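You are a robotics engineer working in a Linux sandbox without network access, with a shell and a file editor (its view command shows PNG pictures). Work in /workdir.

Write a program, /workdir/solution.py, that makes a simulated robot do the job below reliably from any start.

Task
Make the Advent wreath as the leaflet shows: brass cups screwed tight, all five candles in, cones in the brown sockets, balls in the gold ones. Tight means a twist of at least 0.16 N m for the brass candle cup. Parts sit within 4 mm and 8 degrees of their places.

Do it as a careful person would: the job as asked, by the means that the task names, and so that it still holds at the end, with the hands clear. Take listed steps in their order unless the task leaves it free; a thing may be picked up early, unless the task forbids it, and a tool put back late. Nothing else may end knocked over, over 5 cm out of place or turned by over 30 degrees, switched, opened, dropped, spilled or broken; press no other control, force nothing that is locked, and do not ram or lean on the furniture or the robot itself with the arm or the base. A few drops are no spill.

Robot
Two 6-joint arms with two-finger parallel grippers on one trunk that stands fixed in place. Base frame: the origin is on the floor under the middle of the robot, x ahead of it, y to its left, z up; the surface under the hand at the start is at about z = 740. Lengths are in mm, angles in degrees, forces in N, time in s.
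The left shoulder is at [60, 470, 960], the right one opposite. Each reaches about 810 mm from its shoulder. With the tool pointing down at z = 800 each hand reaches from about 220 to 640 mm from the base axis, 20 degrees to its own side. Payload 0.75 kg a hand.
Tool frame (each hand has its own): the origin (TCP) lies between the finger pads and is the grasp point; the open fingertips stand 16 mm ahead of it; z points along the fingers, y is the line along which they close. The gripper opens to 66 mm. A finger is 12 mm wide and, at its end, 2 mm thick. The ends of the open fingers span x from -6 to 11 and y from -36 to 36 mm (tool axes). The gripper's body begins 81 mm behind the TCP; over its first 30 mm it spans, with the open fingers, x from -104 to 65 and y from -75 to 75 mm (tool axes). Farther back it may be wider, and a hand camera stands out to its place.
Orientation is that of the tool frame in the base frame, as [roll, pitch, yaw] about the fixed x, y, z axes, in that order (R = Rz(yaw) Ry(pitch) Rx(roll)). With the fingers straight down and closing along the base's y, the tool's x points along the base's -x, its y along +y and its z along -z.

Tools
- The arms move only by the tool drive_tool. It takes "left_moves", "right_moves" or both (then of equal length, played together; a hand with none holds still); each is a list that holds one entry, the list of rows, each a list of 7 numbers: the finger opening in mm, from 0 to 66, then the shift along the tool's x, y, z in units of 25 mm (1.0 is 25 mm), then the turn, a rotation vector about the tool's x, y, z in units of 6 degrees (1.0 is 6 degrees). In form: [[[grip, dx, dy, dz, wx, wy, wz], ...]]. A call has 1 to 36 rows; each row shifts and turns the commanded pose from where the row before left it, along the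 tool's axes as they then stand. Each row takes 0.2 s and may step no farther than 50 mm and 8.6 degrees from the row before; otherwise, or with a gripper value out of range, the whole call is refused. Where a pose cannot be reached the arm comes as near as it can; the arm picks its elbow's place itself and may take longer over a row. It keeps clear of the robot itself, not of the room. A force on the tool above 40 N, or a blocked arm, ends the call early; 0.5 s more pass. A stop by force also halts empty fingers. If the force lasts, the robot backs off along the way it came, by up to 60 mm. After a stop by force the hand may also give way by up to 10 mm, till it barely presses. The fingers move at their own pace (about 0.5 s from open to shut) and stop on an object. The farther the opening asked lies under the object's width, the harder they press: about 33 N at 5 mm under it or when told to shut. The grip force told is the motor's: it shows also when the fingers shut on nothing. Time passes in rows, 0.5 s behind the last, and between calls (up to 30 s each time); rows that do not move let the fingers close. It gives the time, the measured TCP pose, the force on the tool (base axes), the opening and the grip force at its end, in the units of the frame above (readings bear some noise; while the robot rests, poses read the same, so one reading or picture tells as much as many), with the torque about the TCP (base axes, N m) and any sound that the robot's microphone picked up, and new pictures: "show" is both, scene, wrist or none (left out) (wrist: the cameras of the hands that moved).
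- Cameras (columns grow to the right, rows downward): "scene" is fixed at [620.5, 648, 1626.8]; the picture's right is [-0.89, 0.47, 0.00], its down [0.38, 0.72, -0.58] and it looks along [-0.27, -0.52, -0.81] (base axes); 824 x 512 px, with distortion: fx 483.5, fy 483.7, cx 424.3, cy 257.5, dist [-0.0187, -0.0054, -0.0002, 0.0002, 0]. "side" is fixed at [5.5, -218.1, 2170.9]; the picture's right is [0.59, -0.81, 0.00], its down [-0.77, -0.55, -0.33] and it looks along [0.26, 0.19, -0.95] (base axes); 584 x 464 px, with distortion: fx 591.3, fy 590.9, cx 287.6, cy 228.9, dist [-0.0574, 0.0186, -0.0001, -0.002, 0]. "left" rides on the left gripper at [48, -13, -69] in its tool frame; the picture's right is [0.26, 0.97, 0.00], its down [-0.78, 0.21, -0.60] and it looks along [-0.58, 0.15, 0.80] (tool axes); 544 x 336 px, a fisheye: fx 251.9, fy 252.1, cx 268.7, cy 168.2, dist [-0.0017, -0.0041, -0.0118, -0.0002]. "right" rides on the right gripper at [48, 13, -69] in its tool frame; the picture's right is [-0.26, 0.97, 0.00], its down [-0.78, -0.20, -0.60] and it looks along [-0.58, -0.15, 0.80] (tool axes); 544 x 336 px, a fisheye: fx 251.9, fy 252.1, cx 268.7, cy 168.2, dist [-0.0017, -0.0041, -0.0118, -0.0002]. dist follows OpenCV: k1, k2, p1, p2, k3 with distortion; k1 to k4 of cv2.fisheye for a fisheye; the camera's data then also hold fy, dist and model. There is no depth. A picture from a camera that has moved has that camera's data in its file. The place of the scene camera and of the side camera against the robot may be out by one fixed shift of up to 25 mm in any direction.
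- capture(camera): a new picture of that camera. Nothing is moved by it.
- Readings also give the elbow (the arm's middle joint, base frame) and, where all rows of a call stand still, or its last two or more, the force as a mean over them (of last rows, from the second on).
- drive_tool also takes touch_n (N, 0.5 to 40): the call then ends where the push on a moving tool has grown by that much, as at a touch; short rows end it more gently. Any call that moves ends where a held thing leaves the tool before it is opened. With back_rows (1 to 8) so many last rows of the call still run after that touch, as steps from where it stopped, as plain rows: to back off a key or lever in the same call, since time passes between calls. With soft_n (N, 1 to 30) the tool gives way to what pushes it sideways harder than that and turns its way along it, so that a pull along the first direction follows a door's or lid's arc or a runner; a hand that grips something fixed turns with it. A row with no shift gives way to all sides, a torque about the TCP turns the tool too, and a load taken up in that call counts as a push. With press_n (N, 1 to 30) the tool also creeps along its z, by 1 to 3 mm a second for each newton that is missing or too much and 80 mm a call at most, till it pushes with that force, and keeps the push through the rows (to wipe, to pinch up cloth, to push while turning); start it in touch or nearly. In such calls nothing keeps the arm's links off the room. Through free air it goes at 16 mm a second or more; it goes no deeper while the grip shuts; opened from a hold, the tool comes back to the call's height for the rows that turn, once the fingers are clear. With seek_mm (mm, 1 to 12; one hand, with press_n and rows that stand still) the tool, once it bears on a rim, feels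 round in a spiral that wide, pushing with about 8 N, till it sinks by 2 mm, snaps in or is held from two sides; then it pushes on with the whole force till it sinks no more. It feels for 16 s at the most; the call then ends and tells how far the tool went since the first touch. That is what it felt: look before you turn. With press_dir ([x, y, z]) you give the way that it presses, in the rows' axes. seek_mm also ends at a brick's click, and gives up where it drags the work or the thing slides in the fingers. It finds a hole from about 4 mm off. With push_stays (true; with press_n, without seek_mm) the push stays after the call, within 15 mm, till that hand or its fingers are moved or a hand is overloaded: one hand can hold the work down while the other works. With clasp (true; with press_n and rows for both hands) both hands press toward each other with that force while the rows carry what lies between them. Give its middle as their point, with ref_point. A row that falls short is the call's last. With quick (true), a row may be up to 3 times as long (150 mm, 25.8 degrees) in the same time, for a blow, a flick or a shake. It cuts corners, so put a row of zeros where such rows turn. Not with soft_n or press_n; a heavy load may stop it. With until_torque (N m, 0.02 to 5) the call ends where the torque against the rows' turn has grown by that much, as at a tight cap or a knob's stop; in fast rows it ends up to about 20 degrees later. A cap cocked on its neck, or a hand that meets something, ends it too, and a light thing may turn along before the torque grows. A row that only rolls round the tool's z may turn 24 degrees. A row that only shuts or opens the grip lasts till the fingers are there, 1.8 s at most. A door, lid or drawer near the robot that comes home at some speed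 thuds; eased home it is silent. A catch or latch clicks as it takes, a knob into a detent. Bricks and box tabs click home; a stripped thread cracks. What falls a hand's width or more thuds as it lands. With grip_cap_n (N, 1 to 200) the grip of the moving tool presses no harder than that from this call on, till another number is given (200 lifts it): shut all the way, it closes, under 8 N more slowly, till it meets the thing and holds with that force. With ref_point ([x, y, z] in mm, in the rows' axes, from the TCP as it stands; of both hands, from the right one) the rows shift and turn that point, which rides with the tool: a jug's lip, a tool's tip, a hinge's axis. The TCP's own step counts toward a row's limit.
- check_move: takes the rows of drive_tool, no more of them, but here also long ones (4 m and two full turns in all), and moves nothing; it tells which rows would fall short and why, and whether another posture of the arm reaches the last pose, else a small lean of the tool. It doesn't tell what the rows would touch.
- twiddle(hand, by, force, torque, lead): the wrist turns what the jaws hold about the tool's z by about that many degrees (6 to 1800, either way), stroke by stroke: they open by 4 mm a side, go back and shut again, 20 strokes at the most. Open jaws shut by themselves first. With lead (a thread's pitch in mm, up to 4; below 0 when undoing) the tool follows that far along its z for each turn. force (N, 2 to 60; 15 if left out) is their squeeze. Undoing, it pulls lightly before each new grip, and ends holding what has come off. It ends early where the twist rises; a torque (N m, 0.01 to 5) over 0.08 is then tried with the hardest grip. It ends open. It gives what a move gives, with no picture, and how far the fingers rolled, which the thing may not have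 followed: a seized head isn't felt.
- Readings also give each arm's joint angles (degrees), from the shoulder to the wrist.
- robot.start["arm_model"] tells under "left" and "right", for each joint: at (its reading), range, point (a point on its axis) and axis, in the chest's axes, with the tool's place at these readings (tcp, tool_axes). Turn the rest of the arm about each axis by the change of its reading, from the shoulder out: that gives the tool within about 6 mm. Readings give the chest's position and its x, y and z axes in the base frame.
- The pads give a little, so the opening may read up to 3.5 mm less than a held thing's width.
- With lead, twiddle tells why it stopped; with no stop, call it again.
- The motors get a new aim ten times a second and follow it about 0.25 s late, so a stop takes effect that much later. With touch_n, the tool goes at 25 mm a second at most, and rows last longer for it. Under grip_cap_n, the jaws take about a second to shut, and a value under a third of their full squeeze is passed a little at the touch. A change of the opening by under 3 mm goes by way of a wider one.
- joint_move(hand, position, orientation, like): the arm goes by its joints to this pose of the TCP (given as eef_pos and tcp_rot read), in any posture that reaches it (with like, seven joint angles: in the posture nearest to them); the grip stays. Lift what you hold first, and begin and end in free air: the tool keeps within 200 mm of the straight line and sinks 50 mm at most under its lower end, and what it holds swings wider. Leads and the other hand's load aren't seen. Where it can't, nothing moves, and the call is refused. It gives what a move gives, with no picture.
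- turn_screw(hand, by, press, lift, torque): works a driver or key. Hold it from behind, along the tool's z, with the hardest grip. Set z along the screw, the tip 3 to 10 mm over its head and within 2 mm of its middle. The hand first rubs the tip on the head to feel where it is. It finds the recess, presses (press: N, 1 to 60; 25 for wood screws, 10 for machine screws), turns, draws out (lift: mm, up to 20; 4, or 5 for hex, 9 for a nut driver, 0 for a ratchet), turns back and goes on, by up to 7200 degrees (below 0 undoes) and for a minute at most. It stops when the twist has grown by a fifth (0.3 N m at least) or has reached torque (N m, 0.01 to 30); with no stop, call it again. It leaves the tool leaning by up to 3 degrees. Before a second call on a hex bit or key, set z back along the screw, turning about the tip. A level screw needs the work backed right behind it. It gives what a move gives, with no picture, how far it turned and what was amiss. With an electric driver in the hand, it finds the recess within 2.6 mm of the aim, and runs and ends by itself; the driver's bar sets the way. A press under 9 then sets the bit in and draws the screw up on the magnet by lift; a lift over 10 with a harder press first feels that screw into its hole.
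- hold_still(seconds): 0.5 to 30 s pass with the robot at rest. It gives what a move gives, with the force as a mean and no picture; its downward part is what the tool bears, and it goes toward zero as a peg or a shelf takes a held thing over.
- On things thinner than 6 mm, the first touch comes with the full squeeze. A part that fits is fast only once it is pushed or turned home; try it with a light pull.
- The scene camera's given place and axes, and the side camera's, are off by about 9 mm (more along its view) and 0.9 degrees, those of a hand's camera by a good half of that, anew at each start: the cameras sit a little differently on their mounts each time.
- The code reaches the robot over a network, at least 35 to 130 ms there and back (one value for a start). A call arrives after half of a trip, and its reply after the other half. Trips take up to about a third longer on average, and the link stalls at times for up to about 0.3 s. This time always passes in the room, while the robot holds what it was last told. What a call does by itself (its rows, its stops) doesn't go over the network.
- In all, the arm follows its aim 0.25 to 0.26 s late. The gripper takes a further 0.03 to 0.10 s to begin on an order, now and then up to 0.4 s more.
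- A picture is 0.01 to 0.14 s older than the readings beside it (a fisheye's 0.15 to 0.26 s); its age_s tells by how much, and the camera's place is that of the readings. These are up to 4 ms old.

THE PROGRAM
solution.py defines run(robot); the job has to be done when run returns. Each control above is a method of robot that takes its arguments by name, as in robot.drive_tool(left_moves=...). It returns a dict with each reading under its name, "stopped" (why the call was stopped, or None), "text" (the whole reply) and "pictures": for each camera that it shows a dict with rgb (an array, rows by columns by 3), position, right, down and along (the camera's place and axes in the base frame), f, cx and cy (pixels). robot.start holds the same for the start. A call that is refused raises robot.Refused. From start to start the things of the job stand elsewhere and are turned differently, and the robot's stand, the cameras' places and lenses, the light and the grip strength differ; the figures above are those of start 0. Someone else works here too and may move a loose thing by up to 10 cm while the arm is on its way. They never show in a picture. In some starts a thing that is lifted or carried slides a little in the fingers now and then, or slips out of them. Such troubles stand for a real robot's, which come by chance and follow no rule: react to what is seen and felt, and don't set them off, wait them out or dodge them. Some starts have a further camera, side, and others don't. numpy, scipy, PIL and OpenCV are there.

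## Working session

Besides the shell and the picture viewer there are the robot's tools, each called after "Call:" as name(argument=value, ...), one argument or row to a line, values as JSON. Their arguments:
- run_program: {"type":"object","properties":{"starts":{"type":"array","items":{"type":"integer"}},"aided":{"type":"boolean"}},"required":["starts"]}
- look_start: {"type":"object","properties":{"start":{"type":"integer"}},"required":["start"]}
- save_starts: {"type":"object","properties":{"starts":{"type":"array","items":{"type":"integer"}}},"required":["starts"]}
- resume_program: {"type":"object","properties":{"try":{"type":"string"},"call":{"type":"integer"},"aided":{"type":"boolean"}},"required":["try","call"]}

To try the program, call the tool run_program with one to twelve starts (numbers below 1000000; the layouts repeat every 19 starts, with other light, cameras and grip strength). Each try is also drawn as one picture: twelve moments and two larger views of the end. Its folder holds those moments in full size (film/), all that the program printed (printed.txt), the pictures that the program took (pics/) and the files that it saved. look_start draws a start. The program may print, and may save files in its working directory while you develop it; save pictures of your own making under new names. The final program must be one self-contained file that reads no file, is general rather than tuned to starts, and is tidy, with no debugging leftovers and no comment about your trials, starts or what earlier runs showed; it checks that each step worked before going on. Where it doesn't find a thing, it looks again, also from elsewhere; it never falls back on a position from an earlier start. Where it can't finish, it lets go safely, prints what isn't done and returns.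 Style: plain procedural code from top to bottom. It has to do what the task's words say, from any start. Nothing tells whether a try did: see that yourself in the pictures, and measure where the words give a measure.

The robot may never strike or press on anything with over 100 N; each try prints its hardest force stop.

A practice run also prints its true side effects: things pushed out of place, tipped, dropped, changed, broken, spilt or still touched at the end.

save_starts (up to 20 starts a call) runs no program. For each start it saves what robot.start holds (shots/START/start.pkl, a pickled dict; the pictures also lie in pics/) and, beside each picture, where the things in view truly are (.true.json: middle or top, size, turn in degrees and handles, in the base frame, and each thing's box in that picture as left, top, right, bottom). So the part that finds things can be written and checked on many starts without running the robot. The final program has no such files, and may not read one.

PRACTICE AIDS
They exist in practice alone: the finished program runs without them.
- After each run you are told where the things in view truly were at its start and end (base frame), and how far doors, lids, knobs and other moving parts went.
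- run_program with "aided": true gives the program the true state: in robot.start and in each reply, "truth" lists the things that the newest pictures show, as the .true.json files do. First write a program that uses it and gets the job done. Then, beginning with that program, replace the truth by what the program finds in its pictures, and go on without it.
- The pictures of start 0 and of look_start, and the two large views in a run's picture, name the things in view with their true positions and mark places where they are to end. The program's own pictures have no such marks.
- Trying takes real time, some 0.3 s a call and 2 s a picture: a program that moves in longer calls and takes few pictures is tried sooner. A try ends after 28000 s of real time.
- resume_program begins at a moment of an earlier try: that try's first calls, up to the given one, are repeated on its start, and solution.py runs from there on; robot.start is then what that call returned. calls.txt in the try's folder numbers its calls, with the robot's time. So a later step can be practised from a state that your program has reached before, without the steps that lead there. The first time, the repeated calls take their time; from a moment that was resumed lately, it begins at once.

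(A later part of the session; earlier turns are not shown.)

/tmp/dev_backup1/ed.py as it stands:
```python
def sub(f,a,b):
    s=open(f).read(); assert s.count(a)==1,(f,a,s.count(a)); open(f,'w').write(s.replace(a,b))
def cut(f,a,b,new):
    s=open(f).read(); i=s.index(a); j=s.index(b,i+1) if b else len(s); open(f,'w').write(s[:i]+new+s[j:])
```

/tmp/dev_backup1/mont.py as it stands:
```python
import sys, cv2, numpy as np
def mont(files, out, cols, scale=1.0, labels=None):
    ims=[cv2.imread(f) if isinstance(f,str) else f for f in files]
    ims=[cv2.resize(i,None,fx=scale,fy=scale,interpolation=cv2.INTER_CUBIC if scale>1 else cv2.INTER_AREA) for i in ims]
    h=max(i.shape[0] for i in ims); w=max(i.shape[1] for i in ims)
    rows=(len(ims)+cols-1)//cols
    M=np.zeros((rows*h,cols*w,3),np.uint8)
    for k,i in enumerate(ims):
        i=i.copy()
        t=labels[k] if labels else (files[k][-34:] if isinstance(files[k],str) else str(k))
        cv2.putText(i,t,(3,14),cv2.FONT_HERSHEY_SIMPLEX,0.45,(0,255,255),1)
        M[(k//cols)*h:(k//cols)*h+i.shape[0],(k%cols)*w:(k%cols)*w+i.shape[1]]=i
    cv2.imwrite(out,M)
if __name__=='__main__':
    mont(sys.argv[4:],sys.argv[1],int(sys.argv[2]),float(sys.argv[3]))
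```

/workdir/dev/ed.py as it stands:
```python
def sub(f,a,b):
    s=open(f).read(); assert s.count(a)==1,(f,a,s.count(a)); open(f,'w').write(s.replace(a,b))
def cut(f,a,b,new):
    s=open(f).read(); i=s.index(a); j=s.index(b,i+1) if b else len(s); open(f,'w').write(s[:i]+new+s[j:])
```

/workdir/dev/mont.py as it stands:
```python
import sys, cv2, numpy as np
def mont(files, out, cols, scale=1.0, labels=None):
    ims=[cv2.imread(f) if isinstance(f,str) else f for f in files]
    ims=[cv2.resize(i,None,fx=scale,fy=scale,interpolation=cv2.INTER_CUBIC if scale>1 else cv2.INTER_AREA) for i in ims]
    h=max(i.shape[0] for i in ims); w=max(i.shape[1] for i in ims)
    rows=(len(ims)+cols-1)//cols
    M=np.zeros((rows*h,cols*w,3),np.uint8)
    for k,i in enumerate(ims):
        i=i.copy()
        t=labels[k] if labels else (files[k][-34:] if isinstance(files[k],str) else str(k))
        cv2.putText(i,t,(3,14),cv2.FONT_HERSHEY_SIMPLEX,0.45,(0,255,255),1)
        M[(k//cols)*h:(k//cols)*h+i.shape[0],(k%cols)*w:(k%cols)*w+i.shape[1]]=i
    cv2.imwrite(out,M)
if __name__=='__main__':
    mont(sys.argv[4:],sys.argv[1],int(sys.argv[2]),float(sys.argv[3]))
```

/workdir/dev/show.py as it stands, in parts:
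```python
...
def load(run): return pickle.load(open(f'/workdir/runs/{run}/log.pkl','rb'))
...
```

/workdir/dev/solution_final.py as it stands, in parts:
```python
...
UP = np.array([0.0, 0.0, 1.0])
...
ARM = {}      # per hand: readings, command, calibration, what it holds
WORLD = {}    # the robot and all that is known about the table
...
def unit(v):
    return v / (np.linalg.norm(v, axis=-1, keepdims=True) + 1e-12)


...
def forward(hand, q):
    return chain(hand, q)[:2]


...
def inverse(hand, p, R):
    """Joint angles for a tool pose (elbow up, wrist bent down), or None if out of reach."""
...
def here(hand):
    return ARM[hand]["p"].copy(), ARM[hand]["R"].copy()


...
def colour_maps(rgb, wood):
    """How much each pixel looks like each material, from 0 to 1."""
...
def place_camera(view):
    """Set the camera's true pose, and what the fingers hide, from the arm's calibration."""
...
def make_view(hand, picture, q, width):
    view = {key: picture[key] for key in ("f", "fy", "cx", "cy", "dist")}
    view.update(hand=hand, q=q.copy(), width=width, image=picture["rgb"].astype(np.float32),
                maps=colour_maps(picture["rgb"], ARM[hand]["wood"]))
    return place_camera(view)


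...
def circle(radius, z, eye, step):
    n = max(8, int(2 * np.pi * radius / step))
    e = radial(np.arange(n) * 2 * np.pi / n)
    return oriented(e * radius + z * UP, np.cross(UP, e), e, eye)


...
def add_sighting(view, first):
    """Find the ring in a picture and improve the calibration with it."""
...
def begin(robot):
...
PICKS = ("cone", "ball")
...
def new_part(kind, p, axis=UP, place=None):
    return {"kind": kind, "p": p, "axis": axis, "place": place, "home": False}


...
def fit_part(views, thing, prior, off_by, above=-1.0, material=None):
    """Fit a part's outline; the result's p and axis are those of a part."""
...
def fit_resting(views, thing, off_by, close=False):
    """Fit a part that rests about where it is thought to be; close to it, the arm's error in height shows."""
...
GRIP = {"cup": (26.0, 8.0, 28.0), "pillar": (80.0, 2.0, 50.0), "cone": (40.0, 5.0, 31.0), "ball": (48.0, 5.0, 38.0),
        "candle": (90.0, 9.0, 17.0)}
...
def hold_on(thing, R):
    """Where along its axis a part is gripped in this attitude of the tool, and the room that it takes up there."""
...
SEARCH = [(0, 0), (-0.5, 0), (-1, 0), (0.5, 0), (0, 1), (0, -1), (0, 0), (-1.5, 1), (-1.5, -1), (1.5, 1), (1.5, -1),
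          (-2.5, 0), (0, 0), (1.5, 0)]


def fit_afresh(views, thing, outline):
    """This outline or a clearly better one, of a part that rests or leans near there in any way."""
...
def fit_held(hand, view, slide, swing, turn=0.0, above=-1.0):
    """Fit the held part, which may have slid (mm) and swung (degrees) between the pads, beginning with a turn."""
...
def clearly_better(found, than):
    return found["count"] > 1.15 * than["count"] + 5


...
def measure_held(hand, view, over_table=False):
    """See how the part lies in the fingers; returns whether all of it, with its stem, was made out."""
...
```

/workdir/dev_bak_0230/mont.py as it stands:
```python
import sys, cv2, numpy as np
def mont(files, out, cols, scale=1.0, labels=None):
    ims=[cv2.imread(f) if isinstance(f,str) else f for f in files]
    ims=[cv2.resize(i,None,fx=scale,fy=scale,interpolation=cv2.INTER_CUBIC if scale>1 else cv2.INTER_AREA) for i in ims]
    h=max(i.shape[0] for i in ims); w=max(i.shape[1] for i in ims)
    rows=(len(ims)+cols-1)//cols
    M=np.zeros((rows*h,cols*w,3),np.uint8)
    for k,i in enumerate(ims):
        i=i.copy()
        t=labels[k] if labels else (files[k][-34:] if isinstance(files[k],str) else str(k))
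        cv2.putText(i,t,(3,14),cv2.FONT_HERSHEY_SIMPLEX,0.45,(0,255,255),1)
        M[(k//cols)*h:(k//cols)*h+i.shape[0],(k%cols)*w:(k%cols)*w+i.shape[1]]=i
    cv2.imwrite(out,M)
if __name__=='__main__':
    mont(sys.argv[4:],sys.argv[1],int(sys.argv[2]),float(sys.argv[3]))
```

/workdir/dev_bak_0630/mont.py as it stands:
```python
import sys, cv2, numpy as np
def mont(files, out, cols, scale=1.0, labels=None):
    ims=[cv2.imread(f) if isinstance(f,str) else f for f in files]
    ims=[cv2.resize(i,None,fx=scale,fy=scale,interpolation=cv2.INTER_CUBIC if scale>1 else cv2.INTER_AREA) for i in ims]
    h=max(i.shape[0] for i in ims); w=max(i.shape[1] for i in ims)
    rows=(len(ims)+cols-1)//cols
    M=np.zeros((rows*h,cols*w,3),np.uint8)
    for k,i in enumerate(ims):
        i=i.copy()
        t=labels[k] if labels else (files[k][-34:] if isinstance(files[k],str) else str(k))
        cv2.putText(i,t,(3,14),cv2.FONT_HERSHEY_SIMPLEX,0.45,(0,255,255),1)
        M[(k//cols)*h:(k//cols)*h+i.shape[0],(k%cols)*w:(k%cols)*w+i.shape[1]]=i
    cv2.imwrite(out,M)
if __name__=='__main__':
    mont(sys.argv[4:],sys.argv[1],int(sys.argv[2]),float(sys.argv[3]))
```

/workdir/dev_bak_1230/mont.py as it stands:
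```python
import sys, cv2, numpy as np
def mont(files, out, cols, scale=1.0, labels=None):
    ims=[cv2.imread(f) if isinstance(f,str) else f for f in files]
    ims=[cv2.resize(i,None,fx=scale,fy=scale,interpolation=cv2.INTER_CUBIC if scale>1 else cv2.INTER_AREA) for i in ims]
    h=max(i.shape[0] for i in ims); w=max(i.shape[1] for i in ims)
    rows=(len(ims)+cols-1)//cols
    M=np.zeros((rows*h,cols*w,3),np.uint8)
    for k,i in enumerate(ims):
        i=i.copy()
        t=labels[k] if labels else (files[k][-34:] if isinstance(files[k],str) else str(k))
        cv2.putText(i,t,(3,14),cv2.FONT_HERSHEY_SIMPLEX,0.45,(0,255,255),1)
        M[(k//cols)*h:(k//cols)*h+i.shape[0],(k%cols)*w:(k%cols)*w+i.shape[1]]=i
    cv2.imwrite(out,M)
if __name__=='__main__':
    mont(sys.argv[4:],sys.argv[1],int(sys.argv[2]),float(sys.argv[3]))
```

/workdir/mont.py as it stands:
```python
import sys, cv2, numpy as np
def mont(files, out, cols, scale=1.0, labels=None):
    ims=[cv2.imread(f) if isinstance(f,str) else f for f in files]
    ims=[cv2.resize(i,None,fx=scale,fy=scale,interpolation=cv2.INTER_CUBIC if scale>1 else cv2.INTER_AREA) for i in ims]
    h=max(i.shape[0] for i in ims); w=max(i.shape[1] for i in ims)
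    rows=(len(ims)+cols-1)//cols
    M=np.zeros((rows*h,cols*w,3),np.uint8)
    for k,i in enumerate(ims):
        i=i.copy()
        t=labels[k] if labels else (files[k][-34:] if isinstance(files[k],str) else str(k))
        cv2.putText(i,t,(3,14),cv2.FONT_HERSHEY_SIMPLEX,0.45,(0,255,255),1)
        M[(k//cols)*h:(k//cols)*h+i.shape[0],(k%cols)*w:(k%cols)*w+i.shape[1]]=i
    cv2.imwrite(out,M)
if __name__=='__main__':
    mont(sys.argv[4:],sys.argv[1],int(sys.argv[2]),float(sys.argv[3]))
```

```bash
cd /workdir/dev; cat > seq.py <<'EOF'
import sys,glob,json,numpy as np
r=sys.argv[1]; a,b=int(sys.argv[2]),int(sys.argv[3])
L={int(l.split()[0]):float(l.split()[1]) for l in open(f'/workdir/runs/{r}/calls.txt')}
pics=sorted(glob.glob(f'/workdir/runs/{r}/pics/*.json'),key=lambda p:int(p.split('/')[-1].split('_')[0]))[4:]
caps=[(int(l.split()[0]),float(l.split()[1])) for l in open(f'/workdir/runs/{r}/calls.txt') if 'capture' in l]
out=[]
for (n,t),p in zip(caps,pics):
    if a<=t<=b:
        j=json.load(open(p)); out.append(f"{p.split('/')[-1][:-5][:6]} t{t:.0f} {np.round(j['position']).astype(int).tolist()}".replace(', ',','))
print('; '.join(out))
EOF
python3 seq.py 033_start250420 760 1010; echo; python3 seq.py 033_start999331 130 960
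```

```text
586_ri t773 [356,-11,874]; 590_ri t779 [326,-366,938]; 593_ri t782 [333,-370,884]; 598_ri t787 [334,-371,928]; 601_ri t793 [354,-33,931]; 605_ri t796 [358,-33,920]; 615_ri t805 [352,-41,928]; 619_ri t808 [352,-38,915]; 629_ri t817 [351,-41,929]; 633_ri t820 [351,-41,913]; 644_ri t829 [351,-41,930]; 648_ri t832 [351,-40,912]; 657_ri t840 [352,-41,930]; 661_ri t843 [351,-41,913]; 671_ri t851 [351,-41,928]; 675_ri t854 [352,-40,913]; 685_ri t863 [351,-40,930]; 690_ri t866 [351,-40,912]; 699_ri t874 [350,-41,930]; 703_ri t877 [352,-40,912]; 713_ri t886 [352,-42,930]; 717_ri t889 [352,-41,913]; 727_ri t898 [350,-40,930]; 731_ri t901 [351,-40,913]; 741_ri t910 [350,-41,932]; 746_ri t913 [348,-46,916]; 758_ri t923 [348,-46,937]; 762_ri t926 [349,-45,916]; 774_ri t936 [349,-44,936]; 778_ri t939 [348,-45,916]; 790_ri t948 [347,-45,937]; 794_ri t951 [348,-44,917]; 809_ri t966 [209,-177,921]; 817_ri t978 [283,-79,1071]; 820_ri t980 [240,-155,1068]; 823_ri t983 [248,-162,1078]; 826_ri t988 [392,-364,1065]; 829_ri t992 [432,-416,1082]; 832_ri t996 [279,-408,1071]; 835_ri t999 [223,-420,1077]; 839_le t1004 [274,76,1070]; 842_le t1007 [235,153,1065]; 845_le t1010 [245,157,1074]

127_ri t142 [250,-266,883]; 130_ri t145 [250,-267,847]; 136_ri t149 [251,-265,891]; 139_ri t153 [322,-98,906]; 143_ri t156 [307,-119,883]; 150_ri t161 [307,-118,872]; 155_ri t165 [308,-116,912]; 159_ri t167 [306,-120,907]; 162_ri t169 [306,-121,872]; 189_ri t233 [311,-125,910]; 192_ri t236 [312,-126,873]; 213_ri t253 [302,-111,891]; 216_ri t257 [380,-38,875]; 219_ri t260 [379,-37,846]; 235_ri t277 [371,9,862]; 239_ri t282 [428,-60,882]; 242_ri t285 [427,-60,850]; 258_ri t302 [388,-37,868]; 261_ri t304 [390,-42,878]; 264_ri t307 [390,-42,850]; 278_ri t322 [370,-6,866]; 281_ri t328 [325,-476,882]; 285_ri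 t332 [326,-475,849]; 291_ri t336 [327,-474,892]; 294_ri t341 [450,-118,908]; 298_ri t344 [433,-135,884]; 308_ri t352 [433,-135,873]; 314_ri t356 [433,-134,912]; 317_ri t358 [432,-138,905]; 321_ri t362 [433,-137,875]; 347_ri t423 [436,-144,913]; 351_ri t426 [435,-145,876]; 369_ri t442 [430,-131,891]; 372_ri t447 [366,-295,884]; 376_ri t450 [366,-293,849]; 380_ri t454 [366,-293,892]; 383_ri t457 [291,-61,908]; 387_ri t460 [283,-84,885]; 393_ri t465 [283,-84,874]; 398_ri t469 [284,-84,914]; 401_ri t471 [283,-86,904]; 406_ri t474 [283,-86,874]; 432_ri t538 [288,-92,911]; 435_ri t540 [288,-93,873]; 456_ri t559 [277,-78,890]; 460_ri t564 [440,-61,884]; 463_ri t567 [439,-60,854]; 482_ri t587 [392,-52,866]; 485_ri t589 [395,-54,875]; 488_ri t592 [397,-53,850]; 504_ri t608 [368,-22,864]; 507_ri t615 [296,-420,884]; 511_ri t618 [298,-418,849]; 516_ri t623 [300,-417,895]; 520_ri t628 [448,-126,904]; 524_ri t631 [448,-124,885]; 533_ri t638 [448,-125,873]; 538_ri t642 [448,-124,912]; 541_ri t644 [448,-128,904]; 545_ri t647 [449,-127,876]; 572_ri t709 [452,-132,915]; 576_ri t712 [450,-135,874]; 595_ri t730 [445,-119,889]; 599_ri t735 [444,-55,882]; 602_ri t738 [445,-56,851]; 618_ri t755 [379,-43,869]; 621_ri t758 [382,-46,874]; 624_ri t760 [384,-46,852]; 639_ri t777 [362,15,866]; 642_ri t782 [411,-57,878]; 645_ri t785 [411,-56,853]; 662_ri t803 [363,-17,866]; 665_ri t809 [418,-383,935]; 668_ri t811 [426,-380,884]; 673_ri t815 [426,-380,927]; 676_ri t820 [367,-38,932]; 680_ri t823 [372,-41,915]; 694_ri t835 [369,-48,953]; 698_le t850 [510,320,892]; 701_le t852 [530,313,838]; 706_le t857 [533,312,878]; 710_le t861 [399,153,899]; 714_le t864 [399,155,880]; 724_le t871 [400,153,856]; 729_le t876 [384,165,913]; 733_ri t890 [378,19,871]; 736_ri t892 [400,52,827]; 742_ri t898 [402,53,862];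 745_ri t902 [490,-121,866]; 750_ri t905 [488,-118,848]; 759_ri t912 [486,-116,824]; 764_ri t917 [475,-154,869]; 768_le t928 [489,205,874]; 771_le t930 [523,212,824]; 776_le t936 [523,210,865]; 779_le t941 [318,-45,883]; 783_le t944 [322,-44,862]; 794_le t952 [323,-46,839]; 799_le t957 [307,-18,889]
```

```bash
cd /workdir/runs/033_start250420/pics; python3 /workdir/dev/mont.py /workdir/v/m1.png 3 1.0 593_right.png 598_right.png 601_right.png 605_right.png 619_right.png 746_right.png 794_right.png 809_right.png ../../033_start418/pics/$(ls ../../033_start418/pics | grep png | sort -n | sed -n 105p); cd /workdir/dev; python3 seq.py 033_start250420 1010 1100;  python3 seq.py 033_start418 700 800
```

```text
849_le t1014 [387,364,1063]; 852_le t1019 [435,411,1079]; 855_le t1022 [278,403,1067]; 858_le t1025 [224,415,1074]; 862_ri t1041 [208,-198,936]; 865_ri t1044 [218,-196,883]; 870_ri t1048 [218,-196,926]; 873_ri t1053 [356,-36,930]; 877_ri t1056 [357,-36,912]; 892_ri t1067 [352,-43,948]; 896_le t1079 [361,551,872]; 900_le t1082 [378,524,822]; 905_le t1087 [379,524,867]; 908_le t1091 [460,30,884]; 912_le t1094 [465,35,864]
516_ri t703 [352,-4,872]; 519_ri t709 [338,-357,937]; 522_ri t712 [347,-363,882]; 527_ri t717 [348,-363,927]; 530_ri t723 [355,-24,932]; 534_ri t726 [358,-26,914]; 549_ri t738 [358,-28,956]; 553_le t751 [362,551,874]; 556_le t753 [378,524,825]; 562_le t759 [379,522,867]; 565_le t764 [460,41,884]; 569_le t768 [463,45,866]; 593_le t787 [464,44,838]; 598_le t792 [449,72,889]; 601_le t798 [307,264,892]
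```

View /workdir/v/m1.png

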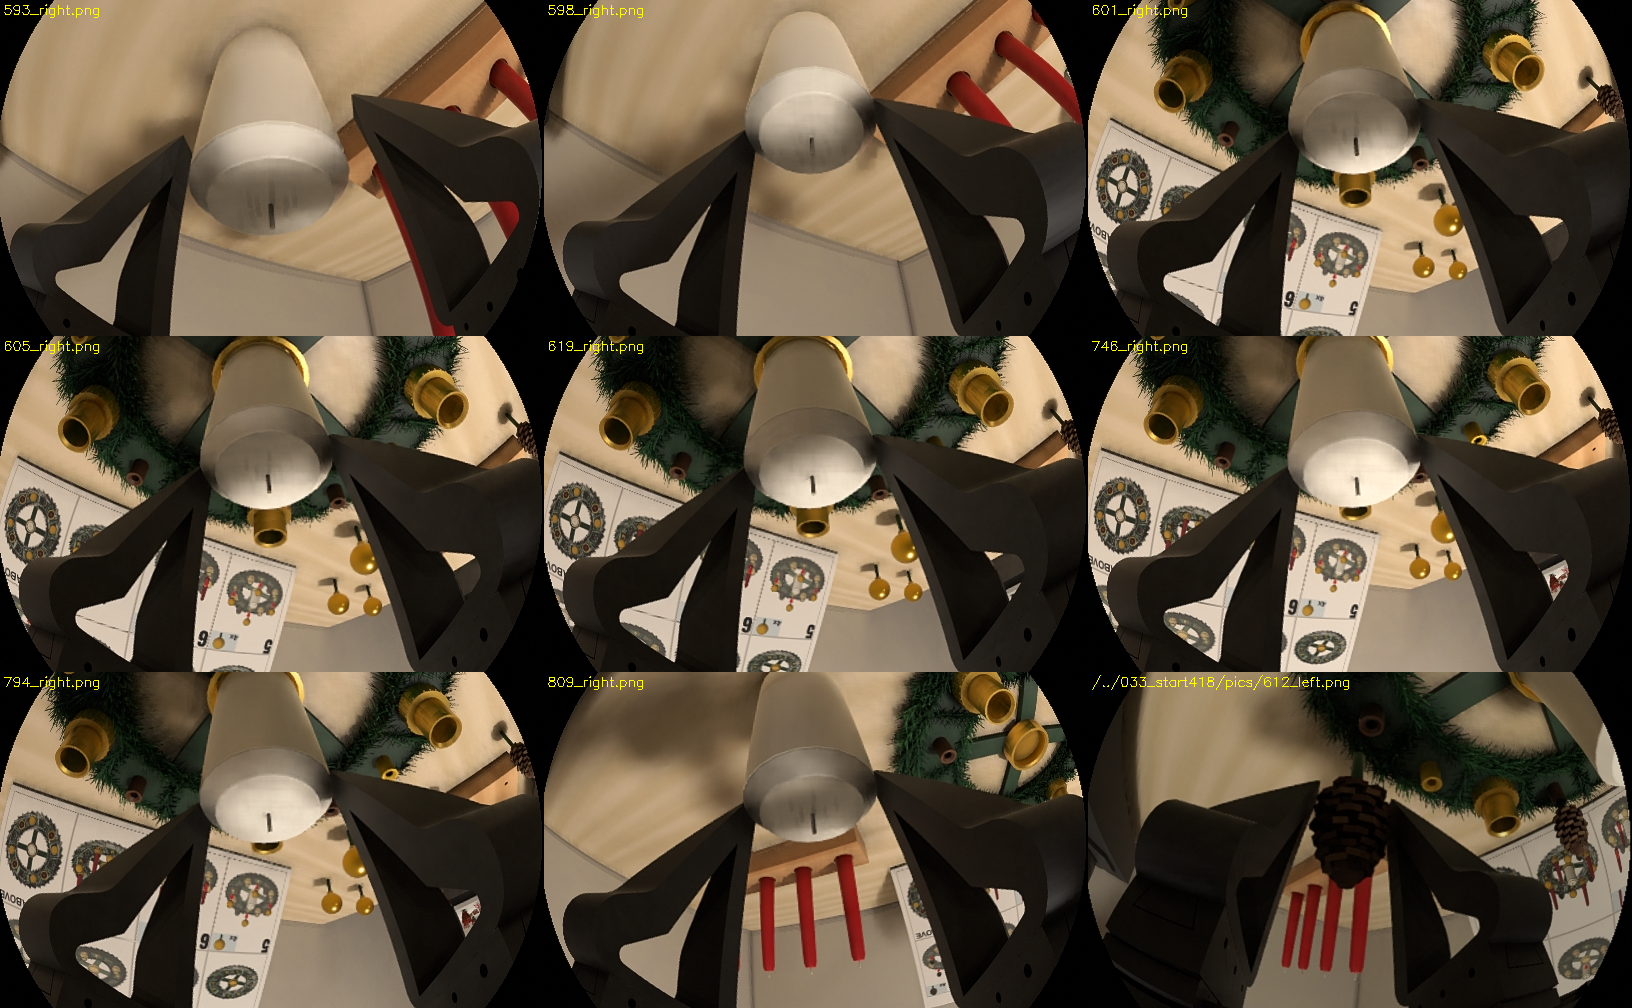

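```bash
cd /workdir/dev; cat /workdir/runs/033_start250420/pics/598_right.json; echo; cat /workdir/runs/033_start250420/pics/000_right.json; echo; cat build.py; cat final.py; cat core.py | head -5; ls; ls /workdir/shots | head -30
```

```text
{"position": [334.2, -370.9, 928.0], "right": [0.7131, 0.6989, 0.0558], "down": [0.4498, -0.5171, 0.7282], "along": [0.5377, -0.4943, -0.6831], "f": 251.9, "cx": 268.7, "cy": 168.2, "fy": 252.1, "dist": [-0.0017, -0.0041, -0.0118, -0.0002], "model": "fisheye", "age_s": 0.214}
{"position": [283.6, -108.6, 1096.9], "right": [0.2524, 0.9675, -0.0187], "down": [0.7837, -0.193, 0.5904], "along": [0.5676, -0.1635, -0.8069], "f": 251.9, "cx": 268.7, "cy": 168.2, "fy": 252.1, "dist": [-0.0017, -0.0041, -0.0118, -0.0002], "model": "fisheye", "age_s": 0.197}
import sys,glob,os
os.chdir('/workdir/dev')
src=''.join(open(f).read() for f in sorted(glob.glob('p[1-9]_*.py')))
open('core.py','w').write(src)
if len(sys.argv)>1: src+="\n"+open("xlib.py").read()+"\n"+open(sys.argv[1]).read()
else: src=src.replace('def run(robot):','def _run(robot):')+'\ndef run(robot):\n    _run(Spy(robot))\n'
open('/workdir/solution.py','w').write(src)
import symtable,builtins
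top=symtable.symtable(src,'solution.py','exec'); known={s.get_name() for s in top.get_symbols() if s.is_assigned() or s.is_imported() or s.is_namespace()}|set(dir(builtins)); used=set()
def walk(t):
    for s in t.get_symbols():
        if s.is_global() and s.is_referenced():
            used.add(s.get_name())
            if s.get_name() not in known: print('UNDEFINED',s.get_name(),'in',t.get_name())
    for c in t.get_children(): walk(c)
walk(top)
un=[n for n in known-set(dir(builtins))-used if n!='run']
if un: print('unused',un)
import glob,re,os,subprocess,ast
os.chdir('/workdir/dev')
src=''.join(open(f).read() for f in sorted(glob.glob('p[1-8]_*.py')))
out=[]
for l in src.split('\n'):
    s=l.strip()
    if s.startswith('DEBUG') or '; DEBUG(' in s or ': DEBUG(' in s or s=='before = ARM[hand]["held"]["p"]': continue
    out.append(l.replace(' + DEBUG_SKIP()',''))
src='\n'.join(out)
src=re.sub(r'\n{4,}','\n\n\n',src).rstrip()+'\n'
assert 'DEBUG' not in src and 'TRUTH' not in src
ast.parse(src)
open('/workdir/solution.py','w').write(src)
open('/workdir/dev/solution_final.py','w').write(src)
# unused locals / undefined names
import symtable,builtins
top=symtable.symtable(src,'solution.py','exec'); known={s.get_name() for s in top.get_symbols() if s.is_assigned() or s.is_imported() or s.is_namespace()}|set(dir(builtins))
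tree=ast.parse(src); loads={n.id for n in ast.walk(tree) if isinstance(n,ast.Name) and isinstance(n.ctx,ast.Load)}
def walk(t):
    for s in t.get_symbols():
        if s.is_global() and s.is_referenced() and s.get_name() not in known: print('UNDEFINED',s.get_name(),t.get_name())
    for c in t.get_children(): walk(c)
walk(top)
print('unused globals',[n for n in known-set(dir(builtins))-loads if n!='run'])
for fn in tree.body:
    if isinstance(fn,ast.FunctionDef):
        st={n.id for n in ast.walk(fn) if isinstance(n,ast.Name) and isinstance(n.ctx,ast.Store)}|{a.arg for a in fn.args.args}
        ld={n.id for n in ast.walk(fn) if isinstance(n,ast.Name) and isinstance(n.ctx,ast.Load)}
        if st-ld-{'_'}: print('unused in',fn.name,st-ld-{'_'})
print(len(src.split('\n')),'lines; longest',max(map(len,src.split('\n'))))
"""Assemble the Advent wreath in the leaflet's order: cups, pillar, cones, balls, red candles.

Lengths are in mm. Each arm first calibrates itself and its camera against the ring;
after that every grasp and insertion is aimed by fitting outlines in the wrist pictures.
"""
__pycache__
b1.py
b2.py
b3.py
b4.py
b5.py
ba0.py
build.py
build_x.py
c1.py
c2.py
c3.py
c4.py
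cam.py
core.py
cs.py
cs2.py
cs3.py
cs4.py
drops.txt
dv.py
e1.py
e10.py
e11.py
e12.py
e13.py
e14.py
e15.py
e16.py
e17.py
e18.py
e19.py
e2.py
e3.py
e4.py
e5.py
e6.py
e7.py
e8.py
e9.py
ed.py
ex.py
f1.py
final.py
fit0.py
g1.py
g10.py
g11.py
g12.py
g2.py
g3.py
g4.py
g5.py
g6.py
g7.py
g8.py
g9.py
hs.py
k1.py
k10.py
k11.py
k12.py
k2.py
k3.py
k4.py
k5.py
k6.py
k7.py
k8.py
k9.py
kin.py
l1.py
l2.py
l3.py
lg
lg2
m1.py
m2.py
m3.py
m4.py
m5.py
mc.py
mont.py
mp.py
p1_base.py
p2_motion.py
p3_vision.py
p4_ring.py
p5_things.py
p6_plan.py
p7_skills.py
p8_run.py
p9_debug.py
pl.py
s1.py
sc.py
sc2.py
sc3.py
seq.py
show.py
sm
solution_final.py
spoil.txt
st1.py
st2.py
steps.txt
sum.py
t1.py
t2.py
t3.py
topple.txt
tries
x1.py
x2.py
x3.py
x4.py
x5.py
xlib.py
zz.py
0
1
10
11
12
13
14
15
16
17
18
2
3
4
5
6
7
8
9
```

Call:
save_starts(
  starts=[250420],
)

```text
shots/250420: start.pkl, pics/000_scene.true.json, pics/000_right.true.json, pics/000_left.true.json, pics/000_side.true.json
```

```bash
cd /workdir/dev; cat > rp.py <<'EOF'
import sys,glob,json,pickle,cv2,numpy as np
import solution_final as S
from solution_final import *
from mont import mont
def setup(run,start):
    st=pickle.load(open(f'/workdir/shots/{start}/start.pkl','rb'))
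    class Rb:
        start=st
        class Refused(Exception): pass
        def joint_move(self,**k): raise self.Refused()
    begin(Rb())
    WORLD.update(sightings=[], calibration=np.zeros(24), run=run)
    pics=sorted(glob.glob(f'/workdir/runs/{run}/pics/*.json'),key=lambda p:int(p.split('/')[-1].split('_')[0]))
    pics=[p.split('/')[-1][:-5] for p in pics if '/000_' not in p]
    for k,n in enumerate(pics[:18]): add_sighting(view(n),first=k%9==0)
    print('misfit',WORLD['misfit']); return pics
def view(n,width=66):
    hand=n.split('_')[1]; f=f"/workdir/runs/{WORLD['run']}/pics/{n}"
    j=json.load(open(f+'.json')); j['rgb']=cv2.imread(f+'.png')[:,:,::-1].copy()
    C=Rotation.from_matrix(np.array([j['right'],j['down'],j['along']]).T).as_matrix()
    mp,mR=ARM[hand]['mount']; R=C@mR.T; p=np.array(j['position'])-R@mp
    q=inverse(hand,p,R); a=ARM[hand]; a['q']=q; a['width']=width; a['p'],a['R']=forward(hand,q+a['offset'])
    return make_view(hand,j,q,width)
def overlay(v,fits=(),s=1):
    im=cv2.resize(v['image'].astype(np.uint8)[:,:,::-1],None,fx=s,fy=s,interpolation=cv2.INTER_CUBIC)
    im=np.ascontiguousarray((255*(im/255.)**.7).astype(np.uint8))
    for F in fits:
        for p,g in zip(F['uv'],F['good']): cv2.circle(im,tuple(int(x) for x in np.round((p+.5)*s-.5)),1,(255,255,0) if g else (0,0,255),-1)
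    return im
def grab(hand,thing):
    p,R=here(hand); kind=thing['kind']; height,width=hold_on(thing,R)
    axis = unit(R.T @ thing["axis"] * [1, kind in PICKS, 1])
    middle = R.T @ (thing["p"] + height * thing["axis"] - p) * [1, 0, 1]
    ARM[hand]["held"] = {"kind": kind, "p": middle - height * axis, "axis": axis, "angle": 0}
EOF
cat > r1.py <<'EOF'
from rp import *
setup('033_start250420',250420)
t=new_part('pillar',np.array([379.,-416,740]))
for n,o in (('590_right',7),('593_right',2.5)):
    v=view(n); f=fit_resting([v],t,o,close=True); t.update(p=f['p'],axis=f['axis']); print(n,f['p'].round(1),f['share'],f['count'])
grab('right',t); h0=dict(ARM['right']['held']); print(h0)
ims=[];lab=[]
for n in ('598_right','601_right','605_right'):
    v=view(n,49); p,R=v['tool']
    for drop,fr in ((0,(1.5,3.)),(0,(7.,10.)),(10,(7.,10.)),(14,(7.,10.)),(20,(7.,10.))):
        ARM['right']['held']=dict(h0,p=h0['p']-drop*R.T@UP)
        f=fit_held('right',v,*fr); print(n,drop,fr,f['count'],round(f['share'],2),(R.T@(f['p']-p)).round(1),(R.T@f['axis']).round(2))
        if drop in (0,14): ims.append(overlay(v,[f])); lab.append(f'{n} {drop} {fr}')
mont(ims,'/workdir/v/m1.png',3,1,lab)
EOF
python3 r1.py
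```

```text
misfit 0.4419038758124181
590_right [ 376.3 -415.6  737.6] 0.7821011673151751 201
593_right [ 376.6 -415.4  738.6] 0.8786279683377308 333
{'kind': 'pillar', 'p': array([11.31382467, -0.        , 83.02926999]), 'axis': array([-0.16205403,  0.        , -0.98678189]), 'angle': 0}
598_right 0 (1.5, 3.0) 163 0.55 [15.9  1.2 80.7] [-0.2  -0.01 -0.98]
598_right 0 (7.0, 10.0) 162 0.55 [16.1  1.1 82.9] [-0.19 -0.01 -0.98]
598_right 10 (7.0, 10.0) 190 0.63 [18.5  1.2 92.6] [-0.2  -0.01 -0.98]
598_right 14 (7.0, 10.0) 190 0.64 [18.7  1.3 93. ] [-0.2  -0.01 -0.98]
598_right 20 (7.0, 10.0) 233 0.75 [ 19.8   1.1 107.1] [-0.17 -0.   -0.98]
601_right 0 (1.5, 3.0) 150 0.51 [16.   1.  81.8] [-0.2  -0.01 -0.98]
601_right 0 (7.0, 10.0) 127 0.43 [17.4  0.5 78.5] [-0.24 -0.   -0.97]
601_right 10 (7.0, 10.0) 187 0.62 [19.2  1.5 95.2] [-0.21 -0.02 -0.98]
601_right 14 (7.0, 10.0) 186 0.62 [19.3  1.5 95.3] [-0.21 -0.02 -0.98]
601_right 20 (7.0, 10.0) 275 0.89 [ 20.3   1.1 108.2] [-0.18 -0.   -0.98]
605_right 0 (1.5, 3.0) 187 0.64 [20.8  1.9 82. ] [-0.26 -0.02 -0.97]
605_right 0 (7.0, 10.0) 185 0.63 [21.   2.1 79.5] [-0.28 -0.02 -0.96]
605_right 10 (7.0, 10.0) 169 0.56 [23.6  2.4 93. ] [-0.26 -0.02 -0.97]
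605_right 14 (7.0, 10.0) 164 0.55 [23.7  2.4 93.1] [-0.26 -0.02 -0.97]
605_right 20 (7.0, 10.0) 256 0.86 [ 25.9   1.6 106.5] [-0.24 -0.01 -0.97]
```

View /workdir/v/m1.png

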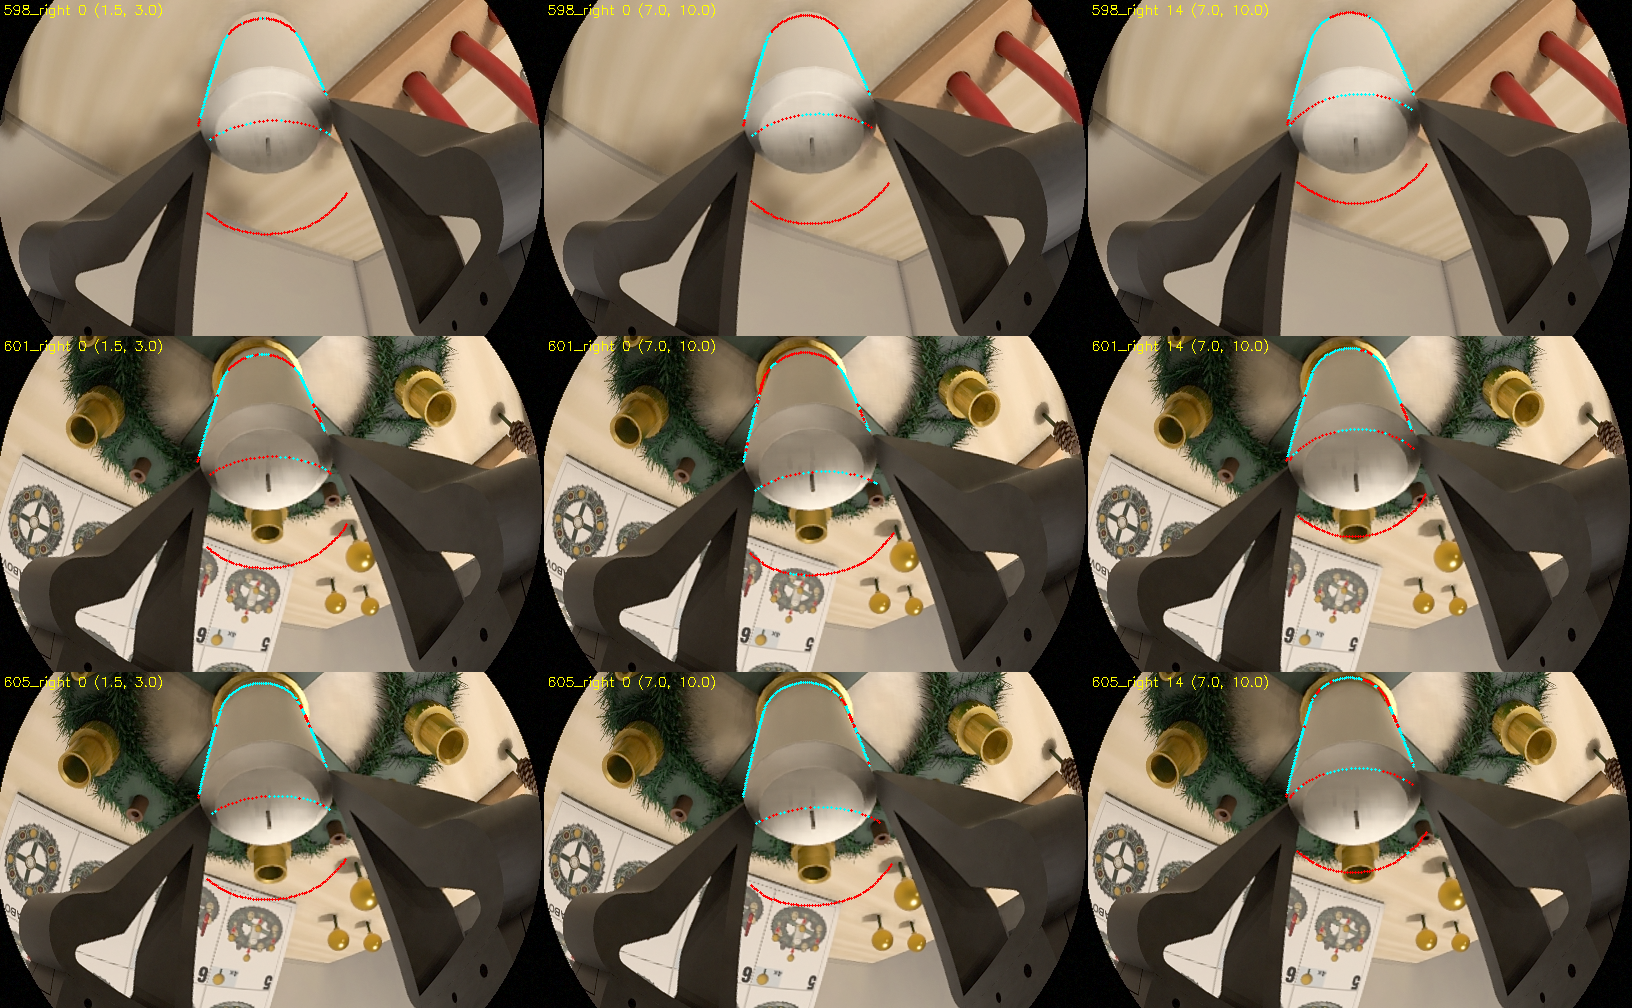

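```bash
cd /workdir/dev; grep -n "def fit_held" -A 62 p7_skills.py; for d in /workdir/runs/02[0-9]* /workdir/runs/03*; do n=$(ls $d/dbg 2>/dev/null | wc -l); [ $n -gt 0 ] && echo -n "$(basename $d):$n "; done; echo; nproc; df -h /workdir | tail -1
```

```text
41:def fit_held(hand, view, slide, swing, turn=0.0, above=-1.0):
42-    """Fit the held part, which may have slid (mm) and swung (degrees) between the pads, beginning with a turn."""
43-    thing, R = held_part(hand, view["tool"]), view["tool"][1]
44-    kind, axes = thing["kind"], np.kron(np.eye(2), R)
45-    if ARM[hand]["width"] < GRIP[kind][2] / 4:
46-        ARM[hand]["held"] = None
47-        raise Trouble("a part slipped out of the %s hand" % hand)
48-    axis = from_vector(np.radians(turn) * R[:, 1]) @ thing["axis"]
49-    lean = swing if kind in PICKS else min(swing, 1.0)
50-    found = fit_part([view], new_part(kind, thing["p"] + GRIP[kind][0] * (thing["axis"] - axis), axis),
51-                     axes @ doubt([slide, min(slide, 1.0), slide], [lean, swing, lean]) @ axes.T,
52-                     max(2.0, 1.3 * slide), above, "rose" if kind == "candle" else None)
53-    sides, end = (found["good"][found["label"] == label] for label in (1, 2))
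54-    found["whole"] = kind not in PICKS or (sides.sum() > 0.6 * len(sides) + 1 and end.sum() > 0.5 * len(end) + 1)
55-    return found
56-
57-
58-def clearly_better(found, than):
59-    return found["count"] > 1.15 * than["count"] + 5
60-
61-
62-def take_held(hand, view, found):
63-    p, R = view["tool"]
64-    ARM[hand]["held"].update(p=R.T @ (found["p"] - p), axis=R.T @ found["axis"])
65-
66-
67-def measure_held(hand, view, over_table=False):
68-    """See how the part lies in the fingers; returns whether all of it, with its stem, was made out."""
69-    pick, fits = ARM[hand]["held"]["kind"] in PICKS, [fit_held(hand, view, 1.5, 3.0)]
70-    if over_table or not pick:
71-        fits.append(fit_held(hand, view, 7.0, 10.0))
72-    if over_table and not fits[0]["whole"]:
73-        fits += [fit_held(hand, view, 3.0, 8.0, turn) for turn in (-12, 12, -24, 24, -36, 36)]
74-    other = max(fits, key=lambda f: (f["whole"], f["count"]))
75-    found = other if other["whole"] > fits[0]["whole"] or clearly_better(other, fits[0]) else fits[0]
76-    before = ARM[hand]["held"]["p"]
77-    if found["whole"]:
78-        take_held(hand, view, found)
79-    held = ARM[hand]['held']; DEBUG(hand, 'held', held['kind'], view, found, [f['count'] * (1 if f['whole'] else -1) for f in fits], 'SLID' * (found is not fits[0]), before, held['p'], held['axis'], ARM[hand]['width'])
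80-    return found["whole"]
81-
82-
83-def watch_held(hand, view):
84-    """Over the ring, where a pick's stem hardly shows: follow a slide of the held part; returns whether it has moved."""
85-    kind = ARM[hand]["held"]["kind"]
86-    if kind == "candle":
87-        return not measure_held(hand, view)
88-    still, slid, swung = (fit_held(hand, view, *freedom) for freedom in ((0.1, 0.15), (7.0, 0.15), (7.0, 10.0)))
89-    found = swung if kind not in PICKS and clearly_better(swung, slid) else slid
90-    before = ARM[hand]["held"]["p"]
91-    if clearly_better(found, still):
92-        take_held(hand, view, found)
93-    held = ARM[hand]['held']; DEBUG(hand, 'held', held['kind'], view, found if clearly_better(found, still) else still, [f['count'] for f in (still, slid, swung)], 'SLID' * clearly_better(found, still), before, held['p'], held['axis'], ARM[hand]['width'])
94-    return clearly_better(found, still) or (swung["whole"] and clearly_better(swung, still))
95-
96-
97-def lacks_wick(view, pillar):
98-    """Whether this picture shows the upper end of a standing pillar, and no wick on it."""
99-    top = pillar["p"] + SHAPE["pillar"][-1][1] * pillar["axis"]
100-    if not standing(pillar) or unit(view["c"] - top)[2] < 0.6:
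101-        return False
102-    X, Y = np.meshgrid(*[np.arange(-12, 12.1, 0.5)] * 2)
103-    light = np.log(sample(view["image"], project(view, top + np.stack([X, Y, 0 * X], -1))).mean(2) + 12)
020_start100:52 020_start101:52 020_start102:69 020_start103:69 020_start104:52 020_start105:52 020_start106:52 020_start107:52 021_start108:119 021_start109:73 021_start110:68 021_start111:97 021_start112:73 021_start113:69 023_start133:444 023_start134:469 023_start135:327 023_start136:184 023_start137:240 023_start138:325 023_start139:225 023_start140:304 024_start141:248 024_start142:237 024_start143:339 024_start144:163 024_start145:319 024_start146:223 024_start147:326 024_start148:234 025_start149:346 025_start150:437 025_start151:281 025_start152:229 025_start160:192 025_start161:365 025_start162:208 025_start163:184 025_start164:284 025_start165:201 026_start171:208 026_start173:213 026_start174:207 026_start176:253 026_start178:207 026_start180:228 026_start183:212 026_start184:223 026_start186:277 026_start187:208 026_start189:209 026_start202:213 028_start215:104 028_start300:208 028_start301:127 028_start302:124 028_start304:108 028_start306:153 028_start307:134 028_start308:155 028_start309:165 028_start310:121 028_start316:168 028_start317:184 029_start304:143 029_start310:199 029_start320:131 029_start321:130 029_start322:128 029_start323:131 029_start324:134 029_start325:202 029_start326:140 029_start327:141 029_start328:135 029_start329:154 030_start325:50 031_start136:121 031_start142:121 031_start144:109 031_start146:118 031_start150:109 031_start151:123 031_start161:110 031_start310:168 031_start324:106 031_start325:140 
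2
/dev/vda        252G   11G   71G  14% /
```

```bash
cd /workdir/dev; cp solution_final.py sol032.py; python3 - <<'EOF'
from ed import *
f='p7_skills.py'
sub(f,'''def fit_held(hand, view, slide, swing, turn=0.0, above=-1.0):
    """Fit the held part, which may have slid (mm) and swung (degrees) between the pads, beginning with a turn."""''',
'''def fit_held(hand, view, slide, swing, turn=0.0, sunk=0.0, above=-1.0):
    """Fit the held part, which may have slid (mm) and swung (degrees) between the pads;
    the fit begins with the part turned and sunk by so much."""''')
sub(f,'''    lean = swing if kind in PICKS else min(swing, 1.0)
    found = fit_part([view], new_part(kind, thing["p"] + GRIP[kind][0] * (thing["axis"] - axis), axis),
''','''    foot = thing["p"] + GRIP[kind][0] * (thing["axis"] - axis) - sunk * axis[2] * axis
    lean = swing if kind in PICKS else min(swing, 1.0)
    found = fit_part([view], new_part(kind, foot, axis),
''')
sub(f,'''def take_held(''','''def fit_sunk(hand, view, found):
    """This fit or a clearly better one, of a long part that has slid far down between the pads."""
    fits = [fit_held(hand, view, 5.0, 6.0, sunk=sunk) for sunk in LONG_SLIDES.get(ARM[hand]["held"]["kind"], ())]
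    return max([found] + [f for f in fits if clearly_better(f, found)], key=lambda f: f["count"])


def take_held(''')
sub(f,'''        fits.append(fit_held(hand, view, 7.0, 10.0))
''','''        fits.append(fit_sunk(hand, view, fit_held(hand, view, 7.0, 10.0)))
''')
sub(f,'''    found = swung if kind not in PICKS and clearly_better(swung, slid) else slid
''','''    found = fit_sunk(hand, view, swung if kind not in PICKS and clearly_better(swung, slid) else slid)
''')
sub(f,'''          (-2.5, 0), (0, 0), (1.5, 0)]
''','''          (-2.5, 0), (0, 0), (1.5, 0)]
# How far (mm) the long parts can slide down between the pads and still be held.
LONG_SLIDES = {"pillar": (12, 20, 28), "candle": (12, 24, 36, 48)}
''')
EOF
python3 final.py; cat > r2.py <<'EOF'
import sys,glob,pickle,cv2,numpy as np,copy,time
import solution_final as N, sol032 as O
def load(M,f):
    v=pickle.load(open(f,'rb')); rgb=cv2.imdecode(v['png'],1)
    M.ARM.update(copy.deepcopy(v["ARM"])); M.WORLD.update(dict({"band":36.0},**v["WORLD"]))
    v['image']=rgb.astype(np.float32); v['maps']=M.colour_maps(rgb,v['ARM'][v['hand']]['wood'])
    return M.place_camera(v)
kind=sys.argv[1]; res={}
fs=[]
for d in sorted(glob.glob('/workdir/runs/026_*')):
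    ff=[f for f in sorted(glob.glob(d+'/dbg/*.pkl')) if ('held '+kind) in pickle.load(open(f,'rb'))['text']]
    fs+=ff[::(1 if kind=='pillar' else 4)]
print(len(fs))
for f in fs:
    for M in (O,N):
        v=load(M,f); h=v['hand']; h0=dict(M.ARM[h]['held'])
        for up in (0,8,16,25,34):
            M.ARM[h]['held']=dict(h0,p=h0['p']+up*h0['axis']); t=time.time()
            M.measure_held(h,v)
            res.setdefault((M.__name__,up),[]).append((np.linalg.norm(M.ARM[h]['held']['p']-h0['p']),time.time()-t))
for k,e in sorted(res.items()):
    e=np.array(e); print(k,'ok',(e[:,0]<3).sum(),'of',len(e),'t %.2f'%e[:,1].mean(),np.sort(e[:,0])[::-1][:8].round(1))
EOF
(python3 r2.py pillar > /tmp/a.txt & python3 r2.py candle > /tmp/b.txt; wait); cat /tmp/a.txt /tmp/b.txt
```

```text
unused globals []
2220 lines; longest 126
12
('sol032', 0) ok 12 of 12 t 0.05 [1.2 0.3 0.1 0.1 0.1 0.1 0.1 0.1]
('sol032', 8) ok 7 of 12 t 0.05 [8.6 8.5 7.5 7.2 5.9 0.1 0.1 0.1]
('sol032', 16) ok 2 of 12 t 0.06 [16.4 16.2 15.4 15.4 15.3 15.1 14.4 14.2]
('sol032', 25) ok 0 of 12 t 0.05 [25.4 25.1 24.7 24.6 24.4 24.4 24.3 24.2]
('sol032', 34) ok 0 of 12 t 0.05 [34.6 34.5 34.5 34.4 34.3 34.1 34.  33.8]
('solution_final', 0) ok 12 of 12 t 0.12 [1.2 0.3 0.1 0.1 0.1 0.1 0.1 0.1]
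('solution_final', 8) ok 8 of 12 t 0.12 [8.5 7.5 7.2 5.9 0.1 0.1 0.1 0.1]
('solution_final', 16) ok 10 of 12 t 0.12 [16.4  8.8  0.5  0.3  0.2  0.2  0.1  0.1]
('solution_final', 25) ok 11 of 12 t 0.13 [24.4  1.8  0.6  0.2  0.2  0.1  0.1  0.1]
('solution_final', 34) ok 10 of 12 t 0.13 [19.3  7.1  0.6  0.1  0.1  0.1  0.1  0.1]
0
```

```bash
cd /workdir/dev; python3 - <<'EOF'
import glob,pickle,collections
for r in ('023','024','025','026','028','029'):
    c=collections.Counter(' '.join(pickle.load(open(f,'rb'))['text'].split()[1:3]) for f in glob.glob(f'/workdir/runs/{r}_*/dbg/*.pkl'))
    print(r,[(k,n) for k,n in c.most_common(40) if 'held' in k])
EOF
```

```text
023 [('held cup', 78), ('held cone', 78), ('held ball', 59), ('held pillar', 33), ('held candle', 4)]
024 [('held ball', 66), ('held cone', 56)]
025 [('held ball', 131), ('held cone', 125), ('held cup', 63), ('held pillar', 6)]
026 [('held cup', 103), ('held cone', 81), ('held ball', 75), ('held pillar', 12)]
028 [('held cup', 144), ('held pillar', 19)]
029 [('held cup', 111), ('held pillar', 15)]
```

Call:
save_starts(
  starts=[400,401,402,403,404,405,406,407,408,409,410,411],
)

```text
shots/400: start.pkl, pics/000_scene.true.json, pics/000_right.true.json, pics/000_left.true.json, pics/000_side.true.json
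shots/401: start.pkl, pics/000_scene.true.json, pics/000_right.true.json, pics/000_left.true.json, pics/000_side.true.json
shots/402: start.pkl, pics/000_scene.true.json, pics/000_right.true.json, pics/000_left.true.json, pics/000_side.true.json
shots/403: start.pkl, pics/000_scene.true.json, pics/000_right.true.json, pics/000_left.true.json, pics/000_side.true.json
shots/404: start.pkl, pics/000_scene.true.json, pics/000_right.true.json, pics/000_left.true.json, pics/000_side.true.json
shots/405: start.pkl, pics/000_scene.true.json, pics/000_right.true.json, pics/000_left.true.json, pics/000_side.true.json
shots/406: start.pkl, pics/000_scene.true.json, pics/000_right.true.json, pics/000_left.true.json, pics/000_side.true.json
shots/407: start.pkl, pics/000_scene.true.json, pics/000_right.true.json, pics/000_left.true.json, pics/000_side.true.json
shots/408: start.pkl, pics/000_scene.true.json, pics/000_right.true.json, pics/000_left.true.json, pics/000_side.true.json
shots/409: start.pkl, pics/000_scene.true.json, pics/000_right.true.json, pics/000_left.true.json, pics/000_side.true.json
shots/410: start.pkl, pics/000_scene.true.json, pics/000_right.true.json, pics/000_left.true.json, pics/000_side.true.json
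shots/411: start.pkl, pics/000_scene.true.json, pics/000_right.true.json, pics/000_left.true.json, pics/000_side.true.json
```

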